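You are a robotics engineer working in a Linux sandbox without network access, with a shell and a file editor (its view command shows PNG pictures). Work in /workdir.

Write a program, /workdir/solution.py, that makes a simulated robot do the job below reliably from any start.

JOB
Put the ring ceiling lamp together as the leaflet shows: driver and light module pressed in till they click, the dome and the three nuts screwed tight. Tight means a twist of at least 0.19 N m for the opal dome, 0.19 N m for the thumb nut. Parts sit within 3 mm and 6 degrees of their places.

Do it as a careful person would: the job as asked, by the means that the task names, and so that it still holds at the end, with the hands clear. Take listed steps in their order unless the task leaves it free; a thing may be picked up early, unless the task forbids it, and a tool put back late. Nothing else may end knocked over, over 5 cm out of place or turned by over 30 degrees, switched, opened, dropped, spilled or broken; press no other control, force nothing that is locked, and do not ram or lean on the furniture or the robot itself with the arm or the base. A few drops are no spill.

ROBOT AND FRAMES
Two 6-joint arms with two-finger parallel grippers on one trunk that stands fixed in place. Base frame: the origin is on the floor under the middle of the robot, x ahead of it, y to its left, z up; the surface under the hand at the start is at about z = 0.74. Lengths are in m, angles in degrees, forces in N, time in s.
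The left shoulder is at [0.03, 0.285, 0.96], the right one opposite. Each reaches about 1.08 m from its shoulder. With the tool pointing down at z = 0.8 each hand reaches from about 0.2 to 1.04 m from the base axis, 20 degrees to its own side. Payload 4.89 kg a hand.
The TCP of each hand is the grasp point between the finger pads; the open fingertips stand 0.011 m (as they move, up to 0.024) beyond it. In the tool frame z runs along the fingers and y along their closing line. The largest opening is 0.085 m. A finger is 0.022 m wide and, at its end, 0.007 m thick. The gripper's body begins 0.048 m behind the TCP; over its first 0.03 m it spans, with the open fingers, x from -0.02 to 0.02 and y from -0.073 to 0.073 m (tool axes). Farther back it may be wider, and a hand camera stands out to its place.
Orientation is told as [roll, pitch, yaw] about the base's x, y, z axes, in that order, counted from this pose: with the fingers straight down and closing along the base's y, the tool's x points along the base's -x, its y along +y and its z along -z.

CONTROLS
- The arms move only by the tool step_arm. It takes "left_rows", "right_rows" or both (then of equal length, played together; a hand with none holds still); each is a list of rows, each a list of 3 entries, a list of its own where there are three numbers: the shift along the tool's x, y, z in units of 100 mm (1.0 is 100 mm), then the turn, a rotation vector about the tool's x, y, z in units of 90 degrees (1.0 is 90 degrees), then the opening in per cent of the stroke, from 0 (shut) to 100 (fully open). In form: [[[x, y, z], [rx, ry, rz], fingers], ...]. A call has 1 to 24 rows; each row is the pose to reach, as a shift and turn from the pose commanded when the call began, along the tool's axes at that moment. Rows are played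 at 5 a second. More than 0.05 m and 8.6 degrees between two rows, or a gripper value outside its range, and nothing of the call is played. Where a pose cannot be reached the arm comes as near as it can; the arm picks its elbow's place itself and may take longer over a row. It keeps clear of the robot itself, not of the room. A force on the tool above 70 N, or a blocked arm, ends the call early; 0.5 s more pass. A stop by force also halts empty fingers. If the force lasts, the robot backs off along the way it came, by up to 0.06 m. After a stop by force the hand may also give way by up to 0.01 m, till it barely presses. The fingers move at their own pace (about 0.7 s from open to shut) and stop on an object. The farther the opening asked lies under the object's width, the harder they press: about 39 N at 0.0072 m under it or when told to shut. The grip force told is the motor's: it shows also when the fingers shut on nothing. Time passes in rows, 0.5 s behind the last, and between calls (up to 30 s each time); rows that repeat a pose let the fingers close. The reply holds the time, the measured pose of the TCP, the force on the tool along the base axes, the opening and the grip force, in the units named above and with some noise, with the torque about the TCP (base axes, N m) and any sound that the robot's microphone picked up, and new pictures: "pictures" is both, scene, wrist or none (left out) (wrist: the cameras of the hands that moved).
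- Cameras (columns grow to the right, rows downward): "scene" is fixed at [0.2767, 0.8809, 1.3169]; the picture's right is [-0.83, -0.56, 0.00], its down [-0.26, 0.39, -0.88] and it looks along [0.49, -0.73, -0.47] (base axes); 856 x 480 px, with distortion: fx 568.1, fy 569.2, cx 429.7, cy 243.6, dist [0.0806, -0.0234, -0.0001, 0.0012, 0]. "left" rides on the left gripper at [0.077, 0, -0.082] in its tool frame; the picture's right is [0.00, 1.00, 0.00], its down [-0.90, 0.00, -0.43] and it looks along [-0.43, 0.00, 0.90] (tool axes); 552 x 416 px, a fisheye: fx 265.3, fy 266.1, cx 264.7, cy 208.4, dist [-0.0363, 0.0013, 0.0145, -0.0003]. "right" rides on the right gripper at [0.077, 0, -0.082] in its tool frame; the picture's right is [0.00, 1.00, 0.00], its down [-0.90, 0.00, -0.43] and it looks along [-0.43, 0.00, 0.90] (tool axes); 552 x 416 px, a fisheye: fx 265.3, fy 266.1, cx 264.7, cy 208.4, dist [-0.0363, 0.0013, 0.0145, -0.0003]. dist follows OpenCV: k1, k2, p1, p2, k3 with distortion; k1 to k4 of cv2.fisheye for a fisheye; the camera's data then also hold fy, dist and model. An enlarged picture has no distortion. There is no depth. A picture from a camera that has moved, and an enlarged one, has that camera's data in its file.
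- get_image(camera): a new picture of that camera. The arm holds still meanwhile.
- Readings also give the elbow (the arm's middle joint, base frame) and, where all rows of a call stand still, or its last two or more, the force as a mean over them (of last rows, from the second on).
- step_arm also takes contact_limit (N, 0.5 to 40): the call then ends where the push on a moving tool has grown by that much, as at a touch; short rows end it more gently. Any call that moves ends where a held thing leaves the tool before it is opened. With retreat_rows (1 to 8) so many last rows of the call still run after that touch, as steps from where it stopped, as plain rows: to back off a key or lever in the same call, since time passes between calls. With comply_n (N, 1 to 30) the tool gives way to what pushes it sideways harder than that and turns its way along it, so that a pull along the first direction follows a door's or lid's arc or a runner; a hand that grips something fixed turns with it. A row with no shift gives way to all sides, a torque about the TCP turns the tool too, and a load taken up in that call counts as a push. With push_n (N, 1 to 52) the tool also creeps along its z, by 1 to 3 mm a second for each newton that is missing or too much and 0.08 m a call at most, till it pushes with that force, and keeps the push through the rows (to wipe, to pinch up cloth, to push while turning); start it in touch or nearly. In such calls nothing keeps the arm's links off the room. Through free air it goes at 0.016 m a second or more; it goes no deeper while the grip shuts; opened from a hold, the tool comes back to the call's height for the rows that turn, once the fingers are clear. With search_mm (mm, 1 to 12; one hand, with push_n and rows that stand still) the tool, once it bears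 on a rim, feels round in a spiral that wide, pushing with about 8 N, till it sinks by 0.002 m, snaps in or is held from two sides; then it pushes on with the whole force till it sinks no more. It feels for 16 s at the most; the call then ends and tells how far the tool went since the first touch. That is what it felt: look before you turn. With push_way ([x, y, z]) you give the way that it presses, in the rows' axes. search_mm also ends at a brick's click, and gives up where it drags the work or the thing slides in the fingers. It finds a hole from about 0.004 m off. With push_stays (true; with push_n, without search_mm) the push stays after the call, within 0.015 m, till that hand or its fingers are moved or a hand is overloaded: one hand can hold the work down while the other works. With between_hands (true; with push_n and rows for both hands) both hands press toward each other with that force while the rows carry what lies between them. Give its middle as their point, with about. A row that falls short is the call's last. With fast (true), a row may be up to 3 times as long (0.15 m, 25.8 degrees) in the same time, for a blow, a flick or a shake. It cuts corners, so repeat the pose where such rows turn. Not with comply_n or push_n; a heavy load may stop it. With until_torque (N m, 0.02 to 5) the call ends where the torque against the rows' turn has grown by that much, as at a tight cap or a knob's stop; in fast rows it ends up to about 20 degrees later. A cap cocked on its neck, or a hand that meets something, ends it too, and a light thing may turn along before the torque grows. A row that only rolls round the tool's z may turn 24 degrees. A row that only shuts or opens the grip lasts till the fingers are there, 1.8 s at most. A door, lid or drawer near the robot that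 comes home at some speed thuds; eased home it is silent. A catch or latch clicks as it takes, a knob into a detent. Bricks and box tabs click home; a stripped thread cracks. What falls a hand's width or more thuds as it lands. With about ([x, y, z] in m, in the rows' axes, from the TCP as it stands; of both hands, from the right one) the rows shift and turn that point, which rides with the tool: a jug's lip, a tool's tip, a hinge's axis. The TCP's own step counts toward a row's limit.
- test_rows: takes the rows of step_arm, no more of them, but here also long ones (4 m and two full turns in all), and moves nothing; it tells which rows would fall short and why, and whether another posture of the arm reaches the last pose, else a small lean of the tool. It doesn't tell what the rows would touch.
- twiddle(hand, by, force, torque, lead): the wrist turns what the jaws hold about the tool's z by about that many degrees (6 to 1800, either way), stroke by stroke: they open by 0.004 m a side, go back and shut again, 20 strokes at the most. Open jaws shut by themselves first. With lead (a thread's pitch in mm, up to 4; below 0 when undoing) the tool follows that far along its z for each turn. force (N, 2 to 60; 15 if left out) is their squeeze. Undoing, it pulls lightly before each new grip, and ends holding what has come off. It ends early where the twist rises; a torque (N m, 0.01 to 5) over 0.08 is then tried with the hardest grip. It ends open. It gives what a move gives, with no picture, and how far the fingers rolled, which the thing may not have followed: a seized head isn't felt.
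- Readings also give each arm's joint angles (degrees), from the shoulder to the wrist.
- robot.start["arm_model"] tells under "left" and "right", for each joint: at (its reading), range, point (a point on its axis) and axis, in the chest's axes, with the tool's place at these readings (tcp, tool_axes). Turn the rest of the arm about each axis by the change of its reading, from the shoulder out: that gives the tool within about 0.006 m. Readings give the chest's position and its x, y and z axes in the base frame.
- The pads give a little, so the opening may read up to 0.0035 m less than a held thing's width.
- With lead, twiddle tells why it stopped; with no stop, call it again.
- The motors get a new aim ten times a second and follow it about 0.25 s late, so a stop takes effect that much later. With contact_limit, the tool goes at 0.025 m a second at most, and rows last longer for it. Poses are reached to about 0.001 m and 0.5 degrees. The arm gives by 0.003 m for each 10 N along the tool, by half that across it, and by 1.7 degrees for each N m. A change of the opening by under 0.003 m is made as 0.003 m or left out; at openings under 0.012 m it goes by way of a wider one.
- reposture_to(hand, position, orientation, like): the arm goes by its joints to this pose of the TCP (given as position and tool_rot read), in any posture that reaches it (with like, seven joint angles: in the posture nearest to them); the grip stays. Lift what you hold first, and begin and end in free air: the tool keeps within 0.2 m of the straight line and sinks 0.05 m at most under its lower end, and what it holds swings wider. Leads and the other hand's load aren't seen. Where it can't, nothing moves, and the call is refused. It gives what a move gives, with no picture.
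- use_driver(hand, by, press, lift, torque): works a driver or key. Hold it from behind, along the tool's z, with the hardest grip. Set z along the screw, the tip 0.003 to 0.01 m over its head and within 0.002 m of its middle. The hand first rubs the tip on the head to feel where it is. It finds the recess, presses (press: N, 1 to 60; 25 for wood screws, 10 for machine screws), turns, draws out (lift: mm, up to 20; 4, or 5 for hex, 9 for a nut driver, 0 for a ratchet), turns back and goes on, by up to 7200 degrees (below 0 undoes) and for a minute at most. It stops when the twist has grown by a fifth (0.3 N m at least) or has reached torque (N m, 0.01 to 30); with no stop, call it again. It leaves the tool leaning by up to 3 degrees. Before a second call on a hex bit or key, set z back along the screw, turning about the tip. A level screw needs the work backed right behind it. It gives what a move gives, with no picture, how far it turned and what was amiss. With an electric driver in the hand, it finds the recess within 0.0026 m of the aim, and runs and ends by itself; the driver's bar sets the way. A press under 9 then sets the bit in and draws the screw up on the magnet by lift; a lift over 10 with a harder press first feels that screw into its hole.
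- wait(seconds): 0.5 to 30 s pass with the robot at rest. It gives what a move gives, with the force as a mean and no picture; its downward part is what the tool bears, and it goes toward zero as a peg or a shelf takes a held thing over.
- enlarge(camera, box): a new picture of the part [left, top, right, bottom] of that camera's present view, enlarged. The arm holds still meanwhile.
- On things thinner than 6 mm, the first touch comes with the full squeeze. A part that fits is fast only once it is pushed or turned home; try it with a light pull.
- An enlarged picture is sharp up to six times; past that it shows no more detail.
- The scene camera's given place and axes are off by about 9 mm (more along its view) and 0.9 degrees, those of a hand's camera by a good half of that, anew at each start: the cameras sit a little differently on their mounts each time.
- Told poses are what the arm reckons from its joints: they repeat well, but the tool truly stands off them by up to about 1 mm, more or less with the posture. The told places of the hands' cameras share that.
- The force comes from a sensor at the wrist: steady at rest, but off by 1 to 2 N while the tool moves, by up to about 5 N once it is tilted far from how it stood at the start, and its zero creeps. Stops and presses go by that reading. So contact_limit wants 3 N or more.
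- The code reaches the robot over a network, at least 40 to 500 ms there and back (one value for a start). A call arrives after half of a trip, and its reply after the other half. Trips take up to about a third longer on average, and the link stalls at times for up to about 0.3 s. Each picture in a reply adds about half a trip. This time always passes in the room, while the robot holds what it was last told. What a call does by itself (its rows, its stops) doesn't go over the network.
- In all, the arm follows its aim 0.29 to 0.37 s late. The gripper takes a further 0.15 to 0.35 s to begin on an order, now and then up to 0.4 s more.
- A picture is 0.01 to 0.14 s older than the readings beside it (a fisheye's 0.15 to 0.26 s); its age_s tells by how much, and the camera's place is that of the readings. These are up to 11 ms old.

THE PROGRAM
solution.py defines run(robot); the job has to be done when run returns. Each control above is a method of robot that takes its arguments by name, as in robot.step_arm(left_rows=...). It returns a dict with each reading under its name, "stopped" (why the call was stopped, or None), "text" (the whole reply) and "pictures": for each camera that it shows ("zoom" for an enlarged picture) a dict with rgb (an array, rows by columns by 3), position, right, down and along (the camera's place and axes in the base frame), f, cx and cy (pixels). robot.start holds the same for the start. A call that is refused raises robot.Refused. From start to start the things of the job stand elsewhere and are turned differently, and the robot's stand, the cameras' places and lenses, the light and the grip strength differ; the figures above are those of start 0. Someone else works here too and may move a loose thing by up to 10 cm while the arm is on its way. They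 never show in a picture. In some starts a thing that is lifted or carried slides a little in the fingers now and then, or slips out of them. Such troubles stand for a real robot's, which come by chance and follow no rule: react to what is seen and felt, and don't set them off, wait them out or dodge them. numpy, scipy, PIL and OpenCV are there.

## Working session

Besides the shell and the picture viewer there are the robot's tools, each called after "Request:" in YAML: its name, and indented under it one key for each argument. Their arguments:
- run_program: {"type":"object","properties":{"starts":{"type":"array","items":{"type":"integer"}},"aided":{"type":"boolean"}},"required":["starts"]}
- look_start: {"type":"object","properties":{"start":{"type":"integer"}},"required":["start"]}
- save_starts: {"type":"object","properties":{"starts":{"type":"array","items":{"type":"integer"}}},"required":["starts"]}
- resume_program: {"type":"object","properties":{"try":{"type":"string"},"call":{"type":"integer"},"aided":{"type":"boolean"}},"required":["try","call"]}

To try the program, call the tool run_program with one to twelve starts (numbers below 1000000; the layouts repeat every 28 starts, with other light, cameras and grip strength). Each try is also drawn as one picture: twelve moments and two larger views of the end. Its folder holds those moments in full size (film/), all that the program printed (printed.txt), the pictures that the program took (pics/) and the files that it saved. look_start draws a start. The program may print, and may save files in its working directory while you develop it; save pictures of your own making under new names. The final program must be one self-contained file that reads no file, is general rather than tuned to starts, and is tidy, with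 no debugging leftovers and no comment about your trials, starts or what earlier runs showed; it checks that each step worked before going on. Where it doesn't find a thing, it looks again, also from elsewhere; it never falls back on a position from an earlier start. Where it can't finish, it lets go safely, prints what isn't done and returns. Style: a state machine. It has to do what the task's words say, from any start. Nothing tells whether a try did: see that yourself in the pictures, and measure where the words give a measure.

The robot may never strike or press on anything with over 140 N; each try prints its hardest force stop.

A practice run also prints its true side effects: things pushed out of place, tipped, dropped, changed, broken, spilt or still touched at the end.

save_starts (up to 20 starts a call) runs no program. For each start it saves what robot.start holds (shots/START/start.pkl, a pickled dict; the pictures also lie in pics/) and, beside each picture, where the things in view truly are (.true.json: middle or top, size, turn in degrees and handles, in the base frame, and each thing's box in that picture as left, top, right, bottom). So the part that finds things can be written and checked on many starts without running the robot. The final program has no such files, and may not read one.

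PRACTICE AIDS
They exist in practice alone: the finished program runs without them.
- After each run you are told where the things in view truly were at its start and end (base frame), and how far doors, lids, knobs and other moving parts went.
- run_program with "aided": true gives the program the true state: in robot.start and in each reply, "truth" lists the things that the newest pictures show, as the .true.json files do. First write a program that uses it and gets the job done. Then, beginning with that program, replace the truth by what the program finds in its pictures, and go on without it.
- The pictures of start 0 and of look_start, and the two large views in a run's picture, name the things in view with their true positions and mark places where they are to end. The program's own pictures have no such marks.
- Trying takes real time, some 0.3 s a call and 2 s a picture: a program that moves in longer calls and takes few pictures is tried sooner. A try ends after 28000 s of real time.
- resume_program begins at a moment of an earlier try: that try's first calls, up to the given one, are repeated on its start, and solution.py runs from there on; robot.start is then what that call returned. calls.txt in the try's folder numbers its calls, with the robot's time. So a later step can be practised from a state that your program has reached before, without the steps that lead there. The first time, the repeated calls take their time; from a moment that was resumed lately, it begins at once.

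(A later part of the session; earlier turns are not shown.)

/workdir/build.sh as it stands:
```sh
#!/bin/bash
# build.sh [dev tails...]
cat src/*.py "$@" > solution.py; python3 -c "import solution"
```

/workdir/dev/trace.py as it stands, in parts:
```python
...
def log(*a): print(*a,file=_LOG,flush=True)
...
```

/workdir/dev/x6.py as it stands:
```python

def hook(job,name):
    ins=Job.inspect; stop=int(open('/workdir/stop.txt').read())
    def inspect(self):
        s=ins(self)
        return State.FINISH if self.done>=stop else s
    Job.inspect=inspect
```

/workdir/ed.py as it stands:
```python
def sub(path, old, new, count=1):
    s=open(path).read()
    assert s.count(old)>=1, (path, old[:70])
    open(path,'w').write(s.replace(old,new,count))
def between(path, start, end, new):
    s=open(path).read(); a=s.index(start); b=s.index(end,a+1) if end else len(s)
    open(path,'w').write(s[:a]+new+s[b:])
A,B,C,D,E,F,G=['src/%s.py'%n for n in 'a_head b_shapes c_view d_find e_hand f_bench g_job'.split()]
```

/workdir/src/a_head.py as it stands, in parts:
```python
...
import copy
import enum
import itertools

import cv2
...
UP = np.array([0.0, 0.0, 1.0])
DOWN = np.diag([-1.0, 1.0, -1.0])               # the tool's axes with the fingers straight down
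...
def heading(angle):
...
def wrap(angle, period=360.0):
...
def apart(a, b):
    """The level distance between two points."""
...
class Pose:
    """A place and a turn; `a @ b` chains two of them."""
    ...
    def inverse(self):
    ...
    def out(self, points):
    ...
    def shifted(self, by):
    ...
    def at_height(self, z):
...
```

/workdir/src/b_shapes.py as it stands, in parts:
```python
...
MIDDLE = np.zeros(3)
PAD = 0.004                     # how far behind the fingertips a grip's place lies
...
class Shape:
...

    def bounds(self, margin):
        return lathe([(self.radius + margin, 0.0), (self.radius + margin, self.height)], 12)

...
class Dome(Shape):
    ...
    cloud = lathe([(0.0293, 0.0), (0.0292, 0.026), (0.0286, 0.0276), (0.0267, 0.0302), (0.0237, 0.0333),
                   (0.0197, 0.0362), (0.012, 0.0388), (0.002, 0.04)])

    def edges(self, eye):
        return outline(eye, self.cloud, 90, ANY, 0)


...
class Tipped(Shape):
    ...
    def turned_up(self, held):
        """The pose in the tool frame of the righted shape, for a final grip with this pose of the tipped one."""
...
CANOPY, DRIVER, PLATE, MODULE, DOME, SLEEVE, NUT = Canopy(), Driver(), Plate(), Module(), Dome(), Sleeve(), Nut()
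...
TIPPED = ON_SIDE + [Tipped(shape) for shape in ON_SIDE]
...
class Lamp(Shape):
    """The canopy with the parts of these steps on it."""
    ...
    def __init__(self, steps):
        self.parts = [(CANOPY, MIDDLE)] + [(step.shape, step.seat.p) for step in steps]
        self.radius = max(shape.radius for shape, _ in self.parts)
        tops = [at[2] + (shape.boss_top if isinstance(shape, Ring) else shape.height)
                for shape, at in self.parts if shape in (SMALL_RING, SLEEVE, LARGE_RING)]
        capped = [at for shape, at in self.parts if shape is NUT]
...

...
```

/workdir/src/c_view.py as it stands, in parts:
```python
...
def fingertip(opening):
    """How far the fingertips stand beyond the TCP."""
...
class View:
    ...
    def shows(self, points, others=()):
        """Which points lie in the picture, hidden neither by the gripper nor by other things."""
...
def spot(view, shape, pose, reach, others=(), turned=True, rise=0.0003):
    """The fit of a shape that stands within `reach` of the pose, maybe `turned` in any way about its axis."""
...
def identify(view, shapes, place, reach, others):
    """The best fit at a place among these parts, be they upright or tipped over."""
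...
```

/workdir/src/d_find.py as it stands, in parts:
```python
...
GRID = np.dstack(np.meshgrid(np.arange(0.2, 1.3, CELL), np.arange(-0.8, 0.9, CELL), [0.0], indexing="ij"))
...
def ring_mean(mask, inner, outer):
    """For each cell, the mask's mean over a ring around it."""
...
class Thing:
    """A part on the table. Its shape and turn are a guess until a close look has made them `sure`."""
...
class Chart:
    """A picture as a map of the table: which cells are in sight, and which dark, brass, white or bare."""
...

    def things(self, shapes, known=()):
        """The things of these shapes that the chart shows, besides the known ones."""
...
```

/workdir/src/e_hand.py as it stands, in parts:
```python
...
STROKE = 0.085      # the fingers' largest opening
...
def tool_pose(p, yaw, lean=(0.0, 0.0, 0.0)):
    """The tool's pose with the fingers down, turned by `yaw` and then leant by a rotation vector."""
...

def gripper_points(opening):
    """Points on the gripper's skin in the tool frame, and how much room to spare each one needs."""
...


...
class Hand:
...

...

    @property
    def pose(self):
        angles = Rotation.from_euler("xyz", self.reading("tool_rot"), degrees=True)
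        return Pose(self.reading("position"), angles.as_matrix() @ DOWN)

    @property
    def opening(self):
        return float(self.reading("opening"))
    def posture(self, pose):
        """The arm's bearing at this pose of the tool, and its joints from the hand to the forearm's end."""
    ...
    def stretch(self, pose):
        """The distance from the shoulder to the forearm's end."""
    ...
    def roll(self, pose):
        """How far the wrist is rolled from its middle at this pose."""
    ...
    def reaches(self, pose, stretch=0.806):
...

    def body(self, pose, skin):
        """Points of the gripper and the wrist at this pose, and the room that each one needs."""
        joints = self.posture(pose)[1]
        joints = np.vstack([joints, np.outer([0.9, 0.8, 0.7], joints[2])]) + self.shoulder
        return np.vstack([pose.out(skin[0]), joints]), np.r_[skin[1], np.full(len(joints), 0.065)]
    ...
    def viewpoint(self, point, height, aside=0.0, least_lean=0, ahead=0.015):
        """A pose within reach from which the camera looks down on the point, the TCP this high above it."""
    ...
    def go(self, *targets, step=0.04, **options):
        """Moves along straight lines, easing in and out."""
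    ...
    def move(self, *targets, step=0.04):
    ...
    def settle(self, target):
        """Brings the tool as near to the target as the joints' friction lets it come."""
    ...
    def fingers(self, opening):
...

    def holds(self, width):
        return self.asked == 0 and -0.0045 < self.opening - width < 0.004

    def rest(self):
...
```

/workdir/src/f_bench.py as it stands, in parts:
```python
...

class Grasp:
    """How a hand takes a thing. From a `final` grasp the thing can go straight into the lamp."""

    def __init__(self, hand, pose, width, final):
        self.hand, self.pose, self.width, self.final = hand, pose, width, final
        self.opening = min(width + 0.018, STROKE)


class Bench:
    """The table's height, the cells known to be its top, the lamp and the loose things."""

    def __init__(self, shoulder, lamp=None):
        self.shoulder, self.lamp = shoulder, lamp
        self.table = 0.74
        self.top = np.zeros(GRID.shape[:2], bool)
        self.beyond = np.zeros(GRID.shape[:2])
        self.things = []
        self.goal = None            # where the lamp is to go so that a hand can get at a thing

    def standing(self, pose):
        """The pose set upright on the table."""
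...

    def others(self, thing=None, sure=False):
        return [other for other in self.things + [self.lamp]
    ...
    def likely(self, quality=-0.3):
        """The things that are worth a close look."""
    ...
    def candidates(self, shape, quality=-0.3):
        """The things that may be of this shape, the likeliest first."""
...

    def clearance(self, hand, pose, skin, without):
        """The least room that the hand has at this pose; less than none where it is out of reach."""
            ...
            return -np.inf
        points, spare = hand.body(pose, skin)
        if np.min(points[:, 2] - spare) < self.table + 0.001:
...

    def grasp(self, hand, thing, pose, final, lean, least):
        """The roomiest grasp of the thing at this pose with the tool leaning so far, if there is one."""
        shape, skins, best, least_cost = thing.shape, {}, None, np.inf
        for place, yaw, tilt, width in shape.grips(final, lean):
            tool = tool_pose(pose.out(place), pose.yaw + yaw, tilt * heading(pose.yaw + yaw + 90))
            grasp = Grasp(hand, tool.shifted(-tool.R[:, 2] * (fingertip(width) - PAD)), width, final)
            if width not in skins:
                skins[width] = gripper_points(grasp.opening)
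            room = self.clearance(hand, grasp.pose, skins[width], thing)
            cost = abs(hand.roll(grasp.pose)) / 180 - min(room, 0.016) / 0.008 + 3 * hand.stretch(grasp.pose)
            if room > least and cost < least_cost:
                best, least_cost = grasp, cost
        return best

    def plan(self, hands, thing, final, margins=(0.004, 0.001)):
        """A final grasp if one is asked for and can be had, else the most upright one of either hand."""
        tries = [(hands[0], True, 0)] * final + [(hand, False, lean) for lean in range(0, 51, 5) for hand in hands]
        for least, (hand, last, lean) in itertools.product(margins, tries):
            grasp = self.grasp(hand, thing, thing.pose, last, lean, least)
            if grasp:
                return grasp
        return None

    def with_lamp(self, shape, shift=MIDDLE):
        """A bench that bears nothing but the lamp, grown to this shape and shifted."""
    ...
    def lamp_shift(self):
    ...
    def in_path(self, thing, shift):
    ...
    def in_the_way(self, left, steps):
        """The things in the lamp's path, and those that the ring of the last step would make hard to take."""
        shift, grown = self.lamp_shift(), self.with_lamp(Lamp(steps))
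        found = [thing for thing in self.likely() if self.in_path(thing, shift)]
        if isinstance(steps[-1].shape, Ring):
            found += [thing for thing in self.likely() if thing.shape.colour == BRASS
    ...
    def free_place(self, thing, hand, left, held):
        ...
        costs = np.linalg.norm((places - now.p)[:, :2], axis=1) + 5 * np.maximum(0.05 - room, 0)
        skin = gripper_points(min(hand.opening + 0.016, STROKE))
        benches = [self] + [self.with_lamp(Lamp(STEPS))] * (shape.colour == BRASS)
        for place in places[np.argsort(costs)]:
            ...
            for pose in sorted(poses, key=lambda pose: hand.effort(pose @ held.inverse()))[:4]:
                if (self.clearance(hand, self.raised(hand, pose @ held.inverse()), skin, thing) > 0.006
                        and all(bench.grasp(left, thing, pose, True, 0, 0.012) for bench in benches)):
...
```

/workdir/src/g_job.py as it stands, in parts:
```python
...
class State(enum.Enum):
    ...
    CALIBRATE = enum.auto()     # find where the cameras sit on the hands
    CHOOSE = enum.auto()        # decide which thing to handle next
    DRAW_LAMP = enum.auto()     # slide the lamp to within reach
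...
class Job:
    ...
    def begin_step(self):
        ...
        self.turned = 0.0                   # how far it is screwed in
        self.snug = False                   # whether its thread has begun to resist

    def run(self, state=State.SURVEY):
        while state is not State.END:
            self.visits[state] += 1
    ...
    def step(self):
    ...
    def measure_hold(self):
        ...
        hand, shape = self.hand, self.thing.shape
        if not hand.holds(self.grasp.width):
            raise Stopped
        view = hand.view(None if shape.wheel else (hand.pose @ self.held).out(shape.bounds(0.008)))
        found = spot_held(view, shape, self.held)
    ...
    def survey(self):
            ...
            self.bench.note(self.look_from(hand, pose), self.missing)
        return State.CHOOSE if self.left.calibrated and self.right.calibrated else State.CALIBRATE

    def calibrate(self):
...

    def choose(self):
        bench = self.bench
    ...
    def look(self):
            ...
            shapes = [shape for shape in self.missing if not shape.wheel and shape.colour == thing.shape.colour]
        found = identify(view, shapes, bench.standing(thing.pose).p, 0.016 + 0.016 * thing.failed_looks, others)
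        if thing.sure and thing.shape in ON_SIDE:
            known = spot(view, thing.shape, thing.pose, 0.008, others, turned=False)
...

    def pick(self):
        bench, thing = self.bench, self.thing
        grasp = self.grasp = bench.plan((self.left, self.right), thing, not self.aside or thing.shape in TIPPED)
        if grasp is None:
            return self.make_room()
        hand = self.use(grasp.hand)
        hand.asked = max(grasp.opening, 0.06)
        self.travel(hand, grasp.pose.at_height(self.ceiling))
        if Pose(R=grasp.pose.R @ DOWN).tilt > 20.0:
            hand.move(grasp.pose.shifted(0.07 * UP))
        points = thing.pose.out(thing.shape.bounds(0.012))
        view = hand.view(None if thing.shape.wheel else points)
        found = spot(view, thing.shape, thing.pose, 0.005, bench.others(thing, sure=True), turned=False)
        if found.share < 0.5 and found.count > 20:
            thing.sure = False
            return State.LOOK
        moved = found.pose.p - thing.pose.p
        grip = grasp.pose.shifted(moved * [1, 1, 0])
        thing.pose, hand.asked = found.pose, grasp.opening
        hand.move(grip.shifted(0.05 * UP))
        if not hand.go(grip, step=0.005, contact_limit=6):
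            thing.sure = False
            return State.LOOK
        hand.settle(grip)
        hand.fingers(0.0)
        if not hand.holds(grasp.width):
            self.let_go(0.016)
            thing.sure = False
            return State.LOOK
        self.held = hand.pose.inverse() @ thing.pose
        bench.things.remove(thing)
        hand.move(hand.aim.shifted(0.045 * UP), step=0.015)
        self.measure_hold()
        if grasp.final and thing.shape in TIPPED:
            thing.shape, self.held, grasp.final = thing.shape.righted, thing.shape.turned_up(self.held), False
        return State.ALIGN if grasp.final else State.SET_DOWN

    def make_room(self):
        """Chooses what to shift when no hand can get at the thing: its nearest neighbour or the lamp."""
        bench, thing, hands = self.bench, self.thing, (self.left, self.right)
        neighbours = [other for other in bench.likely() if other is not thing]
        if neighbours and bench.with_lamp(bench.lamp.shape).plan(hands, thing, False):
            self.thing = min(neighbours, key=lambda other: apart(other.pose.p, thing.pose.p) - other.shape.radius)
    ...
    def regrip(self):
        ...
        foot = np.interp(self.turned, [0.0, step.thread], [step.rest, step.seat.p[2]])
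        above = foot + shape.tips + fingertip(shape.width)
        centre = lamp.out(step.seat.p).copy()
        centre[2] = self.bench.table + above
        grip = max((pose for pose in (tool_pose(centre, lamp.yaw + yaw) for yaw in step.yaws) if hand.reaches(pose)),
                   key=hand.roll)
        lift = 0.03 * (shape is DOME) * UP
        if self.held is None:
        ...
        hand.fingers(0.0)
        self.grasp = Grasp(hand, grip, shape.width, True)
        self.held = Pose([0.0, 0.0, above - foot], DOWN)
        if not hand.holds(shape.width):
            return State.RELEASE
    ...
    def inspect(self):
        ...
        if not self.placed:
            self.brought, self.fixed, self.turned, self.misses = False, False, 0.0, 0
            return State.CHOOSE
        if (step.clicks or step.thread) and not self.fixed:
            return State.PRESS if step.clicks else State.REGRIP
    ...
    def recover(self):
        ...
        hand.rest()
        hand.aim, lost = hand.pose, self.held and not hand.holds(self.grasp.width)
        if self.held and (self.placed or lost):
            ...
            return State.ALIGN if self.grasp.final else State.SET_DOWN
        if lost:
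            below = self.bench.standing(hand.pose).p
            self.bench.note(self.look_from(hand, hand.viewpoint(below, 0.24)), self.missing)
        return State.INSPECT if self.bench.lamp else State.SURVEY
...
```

View /workdir/v/m.png

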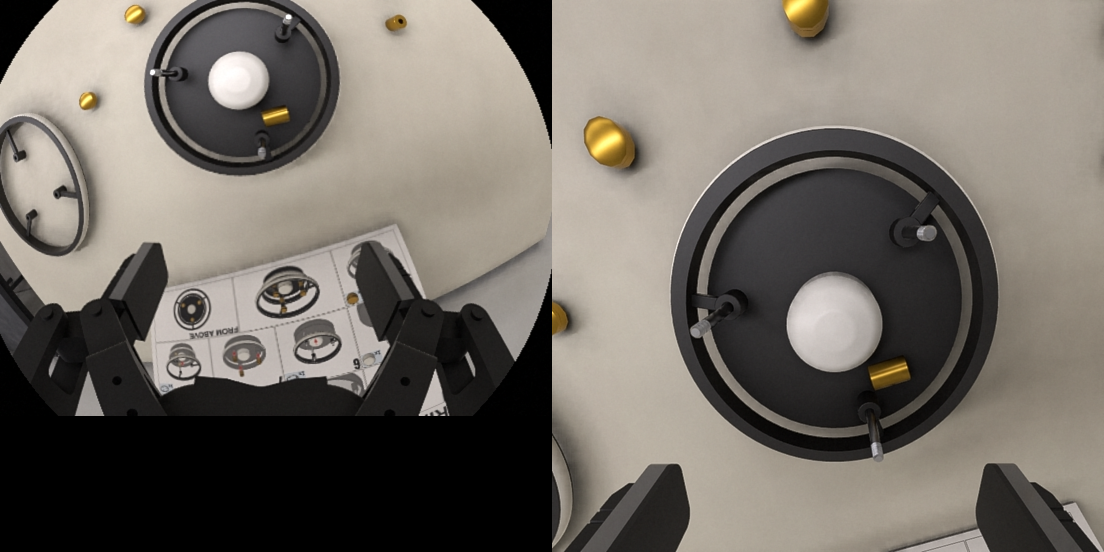

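```bash
cd /workdir; cp -r src v/src_ctx7; cat > e1.py <<'E'
from ed import *
# shapes
sub(B,'''    def bounds(self, margin):''','''    def snatches(self):
        """Low grips from all sides, also off its middle, for where there is little room."""
        grips = []
        for yaw, tilt, off in itertools.product(range(0, 360, 15), range(-36, 37, 9), (-0.007, 0.0, 0.007)):
            back = turn(tilt * heading(yaw + 90)) @ UP
            place = off * heading(yaw) + (0.0025 + 0.011 * np.hypot(*back[:2]) + PAD * back[2]) * UP
            if (self.height / 2 * UP - place) @ back + PAD > 0.003:
                grips.append((place, yaw, tilt, round(np.ptp(self.cloud @ heading(yaw + 90)), 3)))
        return grips

    def bounds(self, margin):''')
sub(B,'''(0.0197, 0.0362), (0.012, 0.0388), (0.002, 0.04)])
''','''(0.0197, 0.0362), (0.012, 0.0388), (0.002, 0.04)])
    tubes = [(MIDDLE, -1.0, r, 0.0, top) for r, top in ((radius, 0.03), (0.0267, 0.0335), (0.0237, 0.0365), (0.02, 0.04))]
''')
sub(B,'''        self.radius = max(shape.radius for shape, _ in self.parts)
''','''        self.radius = max(shape.radius for shape, _ in self.parts)
        self.floor = max([CANOPY.floor] + [at[2] + PLATE.thickness for shape, at in self.parts if shape is PLATE])
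''')
# chart
sub(D,'''    def things(self, shapes, known=()):''','''    def strays(self, shape, lamp):
        """What lies loose in the lamp and has this shape's colour; the chart's table is the lamp's floor."""
        inside = np.linalg.norm((GRID - lamp.pose.p)[..., :2], axis=2) < CANOPY.radius
        inside[inside] = self.view.shows(GRID[inside] + self.level * UP, [lamp])
        labels, count = ndimage.label(ring_mean(inside & (self.white, self.brass)[shape.colour], 0.0, 0.008) > 0.5)
        return [Thing(shape, Pose(GRID[labels == label + 1].mean(0) + self.table * UP), 0.0) for label in range(count)]

    def things(self, shapes, known=()):''')
# hand
sub(E,'''    def holds(self, width):
        return self.asked == 0 and -0.0045 < self.opening - width < 0.004
''','''    @property
    def laden(self):
        return self.asked == 0 and self.opening > 0.005

    def holds(self, width):
        return self.laden and -0.0045 < self.opening - width < 0.004
''')
# bench
between(F,'class Grasp:','class Bench:','''class Grasp:
    """How a hand takes a thing, with the pads' place at the origin of `pads`.

    From a `final` grasp the thing can go straight into the lamp.
    """

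    def __init__(self, hand, pads, width, final, slack=0.018):
        self.hand, self.width, self.final = hand, width, final
        self.pose = pads.shifted(-pads.R[:, 2] * (fingertip(width) - PAD))
        self.opening = min(width + slack, STROKE)


def pads_at(pose, place, yaw, tilt):
    """The pose of the pads for a grip on a thing that has this pose."""
    return tool_pose(pose.out(place), pose.yaw + yaw, tilt * heading(pose.yaw + yaw + 90))


''')
between(F,'    def grasp(self, hand, thing','    def plan(','''    def grasp(self, hand, thing, pose, final, lean, least):
        """The roomiest grasp of the thing at this pose with the tool leaning so far, if there is one."""
        best, least_cost = None, np.inf
        for place, yaw, tilt, width in thing.shape.grips(final, lean):
            grasp = Grasp(hand, pads_at(pose, place, yaw, tilt), width, final)
            room = self.clearance(hand, grasp.pose, grasp.opening, thing)
            cost = abs(hand.roll(grasp.pose)) / 180 - min(room, 0.016) / 0.008 + 3 * hand.stretch(grasp.pose)
            if room > least and cost < least_cost:
                best, least_cost = grasp, cost
        return best

    def snatch(self, hand, thing, tried):
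        """The best grasp of a thing that lies in the lamp; those like the tried ones come last."""
        best, least_cost = None, np.inf
        for place, yaw, tilt, width in thing.shape.snatches():
            grasp = Grasp(hand, pads_at(thing.pose, place, yaw, tilt), width, False, 0.008)
            room = self.clearance(hand, grasp.pose.shifted(0.001 * UP), grasp.opening, thing)
            cost = (abs(tilt) / 30 + 100 * apart(place, MIDDLE) + abs(wrap(yaw, 90.0)) / 20 - 1000 * min(room, 0.003)
                    + 3 * sum(np.linalg.norm(grasp.pose.R - other.pose.R) < 0.5 for other in tried))
            if room > -0.006 and cost < least_cost:
                best, least_cost = grasp, cost
        return best

''')
sub(F,'def clearance(self, hand, pose, skin, without):','def clearance(self, hand, pose, opening, without):')
sub(F,'hand.body(pose, skin)','hand.body(pose, opening)')
sub(F,'''        skin = gripper_points(min(hand.opening + 0.016, STROKE))
''','''        opening = min(hand.opening + 0.016, STROKE)
''')
sub(F,'pose @ held.inverse()), skin, thing)','pose @ held.inverse()), opening, thing)')
sub(E,'''    def body(self, pose, skin):
        """Points of the gripper and the wrist at this pose, and the room that each one needs."""
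        joints = self.posture(pose)[1]
''','''    def body(self, pose, opening):
        """Points of the gripper and the wrist at this pose, and the room that each one needs."""
        skin, joints = gripper_points(opening), self.posture(pose)[1]
''')
sub(E,'def gripper_points(opening):','@functools.lru_cache\ndef gripper_points(opening):')
sub(A,'import enum\n','import enum\nimport functools\n')
sub(F,'''    def others(self, thing=None''','''    def in_lamp(self, thing):
        return thing.pose.p[2] > self.table + CANOPY.floor / 2

    def others(self, thing=None''')
sub(F,'''        """The things in the lamp's path, and those that the ring of the last step would make hard to take."""
        shift, grown = self.lamp_shift(), self.with_lamp(Lamp(steps))
        found = [thing for thing in self.likely() if self.in_path(thing, shift)]
''','''        """The things in the lamp or in its path, and those that the ring of the last step would make hard to take."""
        shift, grown = self.lamp_shift(), self.with_lamp(Lamp(steps))
        found = list(filter(self.in_lamp, self.likely()))
        found += [thing for thing in self.likely() if self.in_path(thing, shift)]
''')
# job
sub(G,'''    CHOOSE = enum''','''    SEARCH = enum.auto()        # look into the lamp for a part that has fallen
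    CHOOSE = enum''')
sub(G,'''        self.snug = False                   # whether its thread has begun to resist
''','''        self.snug = False                   # whether its thread has begun to resist
        self.lost = False                   # whether a thing has left the fingers and may lie in the lamp
        self.tried = []                     # the grasps that were tried in the lamp
''')
sub(G,'''        if not hand.holds(self.grasp.width):
            raise Stopped
        view = hand.view(None if''','''        if not hand.laden:
            raise Stopped
        view = hand.view(None if''')
sub(G,'''        if not hand.holds(self.grasp.width):
            raise Stopped
        if hand.pose.p[2] > above''','''        if not hand.laden:
            raise Stopped
        if hand.pose.p[2] > above''')
sub(G,'self.held and not hand.holds(self.grasp.width)','self.held and not hand.laden')
sub(G,'''        return State.CHOOSE if self.left.calibrated and self.right.calibrated else State.CALIBRATE
''','''        if not (self.left.calibrated and self.right.calibrated):
            return State.CALIBRATE
        return State.CHOOSE if self.bench.candidates(self.step.shape) else State.SEARCH
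''')
sub(G,'''    def choose(self):''','''    def search(self):
        hand, bench, lamp = self.use(self.left), self.bench, self.bench.lamp
        shapes = [shape for shape in (self.step.shape, self.thing and self.thing.shape.part) if shape and not shape.wheel]
        self.lost, bench.things = False, [thing for thing in bench.things if not bench.in_lamp(thing)]
        for aside in (0.0, 100.0, -100.0) if shapes else ():
            chart = Chart(self.look_from(hand, hand.viewpoint(lamp.pose.p, 0.2, aside, ahead=0.05)),
                          bench.table + lamp.shape.floor)
            strays = [thing for shape in dict.fromkeys(shapes) for thing in chart.strays(shape, lamp)]
            if strays:
                bench.things += strays
                break
        return State.CHOOSE

    def choose(self):''')
sub(G,'''        found = identify(view, shapes, bench.standing(thing.pose).p, 0.016 + 0.016 * thing.failed_looks, others)
''','''        place = thing.pose.at_height(bench.table + bench.lamp.shape.floor * bench.in_lamp(thing)).p
        found = identify(view, shapes, place, 0.016 + 0.016 * thing.failed_looks, others)
''')
between(G,'    def pick(self):','    def make_room','''    def pick(self):
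        bench, thing, cramped = self.bench, self.thing, self.bench.in_lamp(self.thing)
        if cramped:
            grasp = bench.snatch(self.left, thing, self.tried)
        else:
            grasp = bench.plan((self.left, self.right), thing, not self.aside or thing.shape in TIPPED)
        if grasp is None:
            return self.make_room()
        hand, hover = self.use(grasp.hand), (0.1 if cramped else 0.05) * UP
        hand.asked, self.grasp = max(grasp.opening, 0.06), grasp
        self.tried += [grasp] * int(cramped)
        self.travel(hand, grasp.pose.at_height(self.ceiling))
        if Pose(R=grasp.pose.R @ DOWN).tilt > 20.0:
            hand.move(grasp.pose.shifted(hover + 0.02 * UP))
        view = hand.view(None if thing.shape.wheel else thing.pose.out(thing.shape.bounds(0.012)))
        found = spot(view, thing.shape, thing.pose, 0.005, bench.others(thing, sure=True), turned=False)
        if found.share < 0.5 and found.count > 20:
            thing.sure = False
            return State.LOOK
        grip = grasp.pose
        if found.count > 20:
            grip, thing.pose = grip.shifted((found.pose.p - thing.pose.p) * [1, 1, 0]), found.pose
        hand.asked = grasp.opening
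        hand.move(grip.shifted(hover))
        if not hand.go(grip, step=0.005, contact_limit=6):
            thing.sure = False
            return State.LOOK
        hand.settle(grip)
        hand.fingers(0.0)
        if not (hand.holds(grasp.width) or cramped and 0.013 < hand.opening < grasp.width):
            self.let_go(grasp.opening - grasp.width)
            thing.sure = False
            return State.LOOK
        self.held = hand.pose.inverse() @ thing.pose
        bench.things.remove(thing)
        hand.move(hand.aim.shifted(hover - 0.005 * UP), step=0.015)
        self.measure_hold()
        if grasp.final and thing.shape in TIPPED:
            thing.shape, self.held, grasp.final = thing.shape.righted, thing.shape.turned_up(self.held), False
        return State.ALIGN if grasp.final else State.SET_DOWN

''')
sub(G,'''        if neighbours and bench.with_lamp(''','''        if bench.in_lamp(thing):
            thing.failed_looks = 2
            return State.CHOOSE
        if neighbours and bench.with_lamp(''')
sub(G,'''        above = foot + shape.tips + fingertip(shape.width)
        centre = lamp.out(step.seat.p).copy()
        centre[2] = self.bench.table + above
        grip = max((pose for pose in (tool_pose(centre, lamp.yaw + yaw) for yaw in step.yaws) if hand.reaches(pose)),
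                   key=hand.roll)
''','''        place = (step.seat.at_height(foot).p + (shape.tips + PAD) * UP)
        grasps = [Grasp(hand, pads_at(lamp, place, yaw, 0), shape.width, True) for yaw in step.yaws]
        self.grasp = max(grasps, key=lambda grasp: hand.roll(grasp.pose) - 999 * (not hand.reaches(grasp.pose)))
        grip = self.grasp.pose
''')
sub(G,'''        self.grasp = Grasp(hand, grip, shape.width, True)
        self.held = Pose([0.0, 0.0, above - foot], DOWN)
''','''        self.held = Pose([0.0, 0.0, shape.tips + fingertip(shape.width)], DOWN)
''')
sub(G,'''            self.brought, self.fixed, self.turned, self.misses = False, False, 0.0, 0
            return State.CHOOSE
''','''            fallen = self.brought or self.lost
            self.brought, self.fixed, self.turned, self.misses = False, False, 0.0, 0
            return State.SEARCH if fallen else State.CHOOSE
''')
sub(G,'''        if lost:
            below''','''        if lost:
            self.lost = True
            below''')
sub(G,'place = (step.seat.at_height(foot).p + (shape.tips + PAD) * UP)','place = step.seat.at_height(foot + shape.tips + PAD).p')
E
python3 e1.py; ./build.sh dev/common.py
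cat > t7.py <<'E'
from t6 import *
def one2(a):
    name,k,seed=a; out=[]
    def plan(self,hands,t,final):
        g=self.snatch(hands[0],t,[]); 
        if g: out.extend([round(self.clearance(hands[0],g.pose.shifted(.001*UP),g.opening,t)*1000,1),round(Pose(R=g.pose.R@DOWN).tilt),round(g.width*1000)])
        return g
    S.Bench.plan=plan; r=one(a); return r and (tuple(out),r[4])
for name,k in (('sleeve on its side',6),('sleeve',6),('nut on its side',10),('nut',10),('nut on its head',10),('light module on its side',2)):
    R=[r for r in Pool(2).map(one2,[(name,k,s) for s in range(20)]) if r]
    print(name,'%.1fs'%max(r[1] for r in R),' '.join('%s/%s/%s'%r[0] if r[0] else 'X' for r in sorted(R)))
E
time python3 t7.py
```

```text
sleeve on its side 2.6s -2.0/9/18 -1.7/9/26 -1.4/9/18 -1.3/9/18 -0.1/0/18 0.4/9/26 0.6/9/26 2.2/9/31 2.6/27/18 2.9/9/31 2.9/9/31 3.1/18/30 3.8/0/26 3.9/0/18 3.9/9/18 3.9/9/18 4.1/18/24 4.1/18/31 4.2/9/26 4.4/0/31
sleeve 2.9s -3.9/0/18 -2.0/9/18 -1.9/9/18 -1.4/9/18 -0.9/0/18 -0.1/9/18 0.6/9/18 2.6/27/18 2.7/18/18 2.9/9/18 3.3/27/18 3.3/27/18 3.5/0/18 3.9/0/18 3.9/9/18 3.9/9/18 3.9/9/18 3.9/18/18 3.9/18/18 3.9/18/18
nut on its side 5.6s -4.8/0/19 -3.5/9/21 -2.2/9/24 -2.1/9/21 -2.0/0/19 -2.0/0/25 -1.9/9/19 -1.3/9/19 -1.1/0/25 0.2/18/25 0.4/18/27 0.8/0/27 0.8/18/26 1.6/9/25 1.6/18/25 2.0/18/24 2.8/9/24 3.1/9/21 3.1/18/27 3.2/9/19
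nut 3.9s -4.2/9/25 -3.8/0/25 -3.0/9/24 -2.2/9/25 -2.1/9/25 -2.0/0/25 -1.5/18/24 -1.1/0/25 -0.9/18/24 -0.7/18/25 -0.6/9/25 0.7/0/25 1.1/9/24 1.2/9/24 1.6/9/25 1.8/18/25 2.2/9/25 2.6/9/25 3.1/18/24 4.1/9/25
nut on its head 4.1s -4.2/9/25 -3.8/0/25 -3.0/9/24 -2.2/9/25 -2.1/9/25 -2.0/0/25 -1.5/18/24 -1.1/0/25 -0.9/18/24 -0.7/18/25 -0.6/9/25 0.7/0/25 1.1/9/24 1.2/9/24 1.6/9/25 1.8/18/25 2.2/9/25 2.6/9/25 3.1/18/24 4.1/9/25
light module on its side 1.9s 2.0/0/40 2.9/0/40 2.9/0/40 3.3/9/40 3.8/18/23 4.0/36/23 4.1/0/23 4.1/9/23 4.1/9/23 4.3/36/40 4.4/18/32 4.4/18/32 4.5/0/40 4.5/36/40 4.6/18/40 4.6/18/40 4.6/18/40 4.7/0/40 4.7/9/40 4.7/9/40
real	3m7.440s
user	5m2.163s
sys	0m0.267s
```

```bash
cd /workdir; echo 7 > stop.txt; echo "030_start64 317" > resume.txt; ./build.sh dev/trace.py dev/x6.py; rm -f log.txt
```

```text
(no output)
```

Request:
resume_program:
  try: "030_start64"
  call: 317
  aided: true

```text
start 64: the program ran to its end; ended at 934 s after 176 calls; force stops 0; side effects: none; picture: runs/031_start64/film.png
truly, at the start (base frame, m): lamp canopy middle [0.749, 0.16, 0.796], turned -89.0 degrees; cover plate middle [0.879, 0.36, 0.748], turned -80.0 degrees; small light ring middle [0.593, 0.538, 0.754], turned -102.0 degrees; large light ring middle [0.744, -0.227, 0.754], turned 93.0 degrees; spacer sleeve middle [0.555, 0.248, 0.753], turned -49.0 degrees; spacer sleeve middle [0.657, 0.368, 0.753], turned -43.0 degrees; spacer sleeve middle [0.722, 0.364, 0.753], turned -106.0 degrees; lamp driver middle [0.526, 0.11, 0.75], turned 35.0 degrees; light module middle [0.65, -0.041, 0.752], turned -89.0 degrees; opal dome middle [0.92, 0.18, 0.76], turned 178.0 degrees; thumb nut middle [0.938, 0.022, 0.749], turned -98.0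 degrees; thumb nut middle [0.592, 0.203, 0.749], turned -4.0 degrees; thumb nut middle [0.608, 0.067, 0.749], turned -20.0 degrees
truly, at the end (base frame, m): lamp canopy middle [0.749, 0.16, 0.796], turned -89.0 degrees; cover plate middle [0.749, 0.159, 0.776], turned -89.0 degrees; small light ring middle [0.75, 0.16, 0.786], turned 151.0 degrees; large light ring middle [0.744, -0.227, 0.754], turned 93.0 degrees; spacer sleeve middle [0.815, 0.161, 0.807], turned -66.0 degrees; spacer sleeve middle [0.715, 0.216, 0.807], turned -101.0 degrees; spacer sleeve middle [0.722, 0.364, 0.753], turned -106.0 degrees; opal dome middle [0.749, 0.16, 0.793], turned 120.0 degrees; thumb nut middle [0.68, -0.04, 0.749], turned -98.0 degrees; thumb nut middle [0.592, 0.203, 0.749], turned -4.0 degrees; thumb nut middle [0.608, 0.067, 0.749], turned -20.0 degrees
Not done: sleeve, large ring, nut, nut, nut
done 7 t934 cpu26 recove1 look6 pick6 set_do4 lower2
```

```bash
cd /workdir; cut -c1-200 runs/031_start64/log.txt | head -70
```

```text
c317 t0 cpu0 RECOVER sleeve w0.0
c322 t613 cpu0 INSPECT sleeve w85.2
     f001 pic325 spot lamp (749.1 159.7 740.0 l0.0,0.0 y-89.0) sh 0.89 n 456
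     lamp (749.2 159.6 740.0 l0.0,0.0 y-88.9)
     f002 pic325 spot sleeve (815.4 160.9 794.0 l0.0,0.0 y-88.9) sh 0.00 n 53
c325 t617 cpu1 SEARCH sleeve w85.2
c328 t621 cpu1 CHOOSE sleeve w85.2
c328 t621 cpu1 LOOK sleeve w85.2 [sleeve (796.1 182.4 771.1 l0.0,0.0 y0.0) aside]
     f003 pic332 identify sleeve on its side (796.8 181.9 770.9 l-0.0,-0.0 y-91.8) sh 0.86 n 76 next sleeve on its side 0.74, sleeve on its head 0.53
c332 t624 cpu4 PICK sleeve w85.2
     f004 pic335 spot sleeve on its side (797.0 181.7 770.9 l0.0,-0.0 y-92.0) sh 1.00 n 60
     f005 pic341 spot_held sleeve on its side (797.6 181.9 864.7 l0.2,0.1 y-92.2) sh 1.00 n 31 held (0.6 0.1 28.9 l-0.2,8.8 y90.3)
c341 t646 cpu5 SET_DOWN sleeve w26.0
     f006 pic344 spot_held sleeve on its side (579.0 300.3 760.1 l0.1,-0.0 y-92.0) sh 1.00 n 31 held (1.3 0.1 29.3 l-0.1,8.8 y90.1)
     c347 l con4 p[576.2, 300.1, 768.4] F[0.7, 0.5, 1.0] T[-0.07, 0.07, 0.01] w26.0 g40 row 9: CONTACT 
c349 t662 cpu5 CHOOSE sleeve w42.4
c349 t662 cpu5 LOOK sleeve w42.4 [sleeve on its side (580.0 300.0 740.0 l0.0,0.0 y-92.2)]
     f007 pic354 identify sleeve on its side (578.5 300.4 739.8 l0.0,0.0 y-91.8) sh 1.00 n 60 next sleeve on its side 1.00
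     f008 pic354 spot sleeve on its side (578.5 300.4 739.8 l0.0,0.0 y-91.9) sh 1.00 n 60
c354 t668 cpu9 PICK sleeve w85.2
     grasp ('left', '(578.9 313.3 769.2 l-38.0,1.2 y-91.9)', 0.018, True, 'roll -115 stretch 0.414')
     f009 pic359 spot sleeve on its side (579.1 300.7 739.8 l0.0,0.0 y-91.9) sh 0.82 n 80
     f010 pic365 spot_held sleeve on its side (578.4 301.2 784.8 l0.5,-0.1 y-91.9) sh 0.79 n 61 held (8.3 0.1 30.7 l-0.1,38.4 y0.0)
c365 t691 cpu9 SET_DOWN sleeve w16.3
     f011 pic369 spot_held sleeve (519.5 279.7 764.3 l2.7,-0.1 y-91.9) sh 0.89 n 63 held (-5.0 0.2 28.9 l-0.1,-48.8 y0.0)
     c372 l con4 p[518.6, 262.1, 767.8] F[-0.1, -2.1, 0.2] T[0.26, 0.0, 0.14] w16.3 g40 row 6: CONTACT 
c374 t709 cpu10 CHOOSE sleeve w33.6
c374 t709 cpu10 LOOK sleeve w33.6 [sleeve (520.0 280.0 740.0 l0.0,0.0 y-91.9)]
     f012 pic379 identify sleeve on its head (519.3 282.8 740.1 l0.0,0.0 y0.2) sh 0.97 n 100 next sleeve 0.94
c379 t717 cpu13 PICK sleeve w84.8
     grasp ('left', '(529.4 300.6 766.1 l-45.1,25.9 y60.2)', 0.018, True, 'roll 29 stretch 0.480')
     f013 pic383 spot sleeve on its head (519.6 283.1 740.2 l0.0,0.0 y0.4) sh 0.99 n 100
     f014 pic389 spot_held sleeve on its head (519.4 283.5 785.8 l0.0,-0.1 y0.4) sh 0.99 n 83 held (-7.5 -0.0 31.3 l0.3,-52.2 y59.8)
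c389 t740 cpu13 SET_DOWN sleeve w18.0
     f015 pic393 spot_held sleeve on its side (539.8 279.9 760.0 l-0.2,0.3 y-119.6) sh 1.00 n 82 held (8.2 -0.0 30.6 l0.3,37.9 y-179.9)
     c396 l con4 p[533.8, 268.6, 769.2] F[0.0, -0.7, 0.8] T[0.07, -0.02, 0.12] w18.0 g41 row 8: CONTACT 
c398 t758 cpu13 CHOOSE sleeve w33.6
c398 t758 cpu13 LOOK sleeve w33.6 [sleeve on its side (540.0 280.0 740.0 l0.0,0.0 y-119.6)]
     f016 pic403 identify sleeve on its side (537.3 281.8 739.9 l-0.0,0.0 y60.5) sh 1.00 n 60 next sleeve on its side 1.00
     f017 pic403 spot sleeve on its side (537.3 281.8 739.9 l-0.0,0.0 y-119.5) sh 1.00 n 60
c403 t765 cpu16 PICK sleeve w85.2
     grasp ('left', '(543.7 293.1 769.3 l-33.1,18.7 y-119.5)', 0.018, True, 'roll -140 stretch 0.457')
     f018 pic407 spot sleeve on its side (538.3 282.1 739.7 l-0.0,0.0 y-119.4) sh 1.00 n 80
     f019 pic416 spot_held sleeve on its side (538.2 281.8 785.1 l0.0,-0.0 y-119.6) sh 0.97 n 60 held (7.9 0.2 31.7 l-0.4,37.8 y0.2)
c416 t791 cpu17 SET_DOWN sleeve w16.8
     f020 pic420 spot_held sleeve (539.8 280.5 760.3 l0.0,0.1 y-89.5) sh 1.00 n 60 held (-7.9 0.1 32.5 l0.2,-52.2 y0.5)
     c423 l con4 p[540.3, 259.7, 766.7] F[0.9, -1.8, -0.2] T[0.22, 0.07, 0.2] w16.8 g40 row 8: CONTACT 
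c425 t810 cpu17 CHOOSE sleeve w33.6
c425 t810 cpu17 LOOK sleeve w33.6 [sleeve (540.0 280.0 740.0 l0.0,0.0 y-89.5)]
     f021 pic430 identify sleeve (540.0 281.5 740.2 l0.0,0.0 y-0.1) sh 0.97 n 80 next sleeve on its head 0.84
c430 t818 cpu20 PICK sleeve w85.2
     grasp ('left', '(540.0 281.5 772.3 l0.0,-0.0 y-0.1)', 0.018, True, 'roll 1 stretch 0.387')
     f022 pic433 spot sleeve (539.8 281.5 740.3 l0.0,0.1 y0.2) sh 1.00 n 80
     f023 pic442 spot_held sleeve (539.6 282.2 785.5 l-0.2,0.4 y0.2) sh 1.00 n 42 held (0.0 0.1 31.8 l-0.1,0.3 y-0.7)
c442 t840 cpu21 ALIGN sleeve w16.8
     f024 pic445 spot_held sleeve (814.9 160.9 877.9 l0.2,0.1 y1.8) sh 1.00 n 42 held (-0.0 0.1 31.9 l-0.1,0.3 y-0.7)
     f025 pic446 spot lamp (748.8 159.2 740.0 l0.0,0.0 y-89.0) sh 0.86 n 430
     lamp (748.9 159.2 740.0 l0.0,0.0 y-89.0)
c446 t846 cpu21 LOWER sleeve w16.8
     f026 pic450 spot_held sleeve (814.9 160.8 859.9 l0.2,0.2 y1.8) sh 1.00 n 42 held (0.0 0.1 31.9 l-0.1,0.4 y-0.7)
     c454 l con6 p[814.9, 160.4, 826.3] F[0.5, 0.1, 0.3] T[-0.02, 0.05, 0.02] w16.8 g41 row 7: CONTACT 
c454 t862 cpu21 RELEASE sleeve w16.8
c456 t867 cpu21 INSPECT sleeve w28.8
     f027 pic459 spot lamp (749.0 159.7 740.0 l0.0,-0.0 y-89.0) sh 0.91 n 488
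     lamp (749.0 159.6 740.0 l0.0,0.0 y-88.9)
     f028 pic459 spot sleeve (814.6 160.9 794.8 l0.1,-0.2 y-88.9) sh 0.89 n 62
c459 t870 cpu21 CHOOSE sleeve w85.2
c459 t870 cpu21 LOOK sleeve w85.2 [sleeve (656.4 367.5 740.0 l0.0,0.0 y0.0)]
     f029 pic463 identify sleeve (656.7 367.5 740.1 l-0.0,0.0 y-0.1) sh 0.97 n 80 next sleeve on its head 0.88
c463 t875 cpu24 PICK sleeve w85.2
```

```bash
cd /workdir; cat > dev/x7.py <<'E'

def hook(job,name):
    align=Job.align; n=collections.Counter(); seed=int(job.robot.start['left_position'][2]*1e4); rng=np.random.default_rng(seed)
    def align2(self):
        part=self.step.shape
        if n[self.done] or self.done not in (5,7,9,10,11)+(2,)*(seed%3==0): return align(self)
        n[self.done]+=1; hand=self.hand
        p=self.bench.lamp.pose.out(rng.uniform(.042,.07)*heading(rng.uniform(0,360)))
        self.travel(hand,Pose(p,self.seating().R).at_height(self.ceiling))
        hand.fingers(self.grasp.width+.02); hand.rest(); hand.fingers(0.0); log('X dropped',part.name)
        return State.RECOVER
    Job.align=align2
E
./build.sh dev/trace.py dev/x7.py; rm -f log.txt
```

```text
(no output)
```

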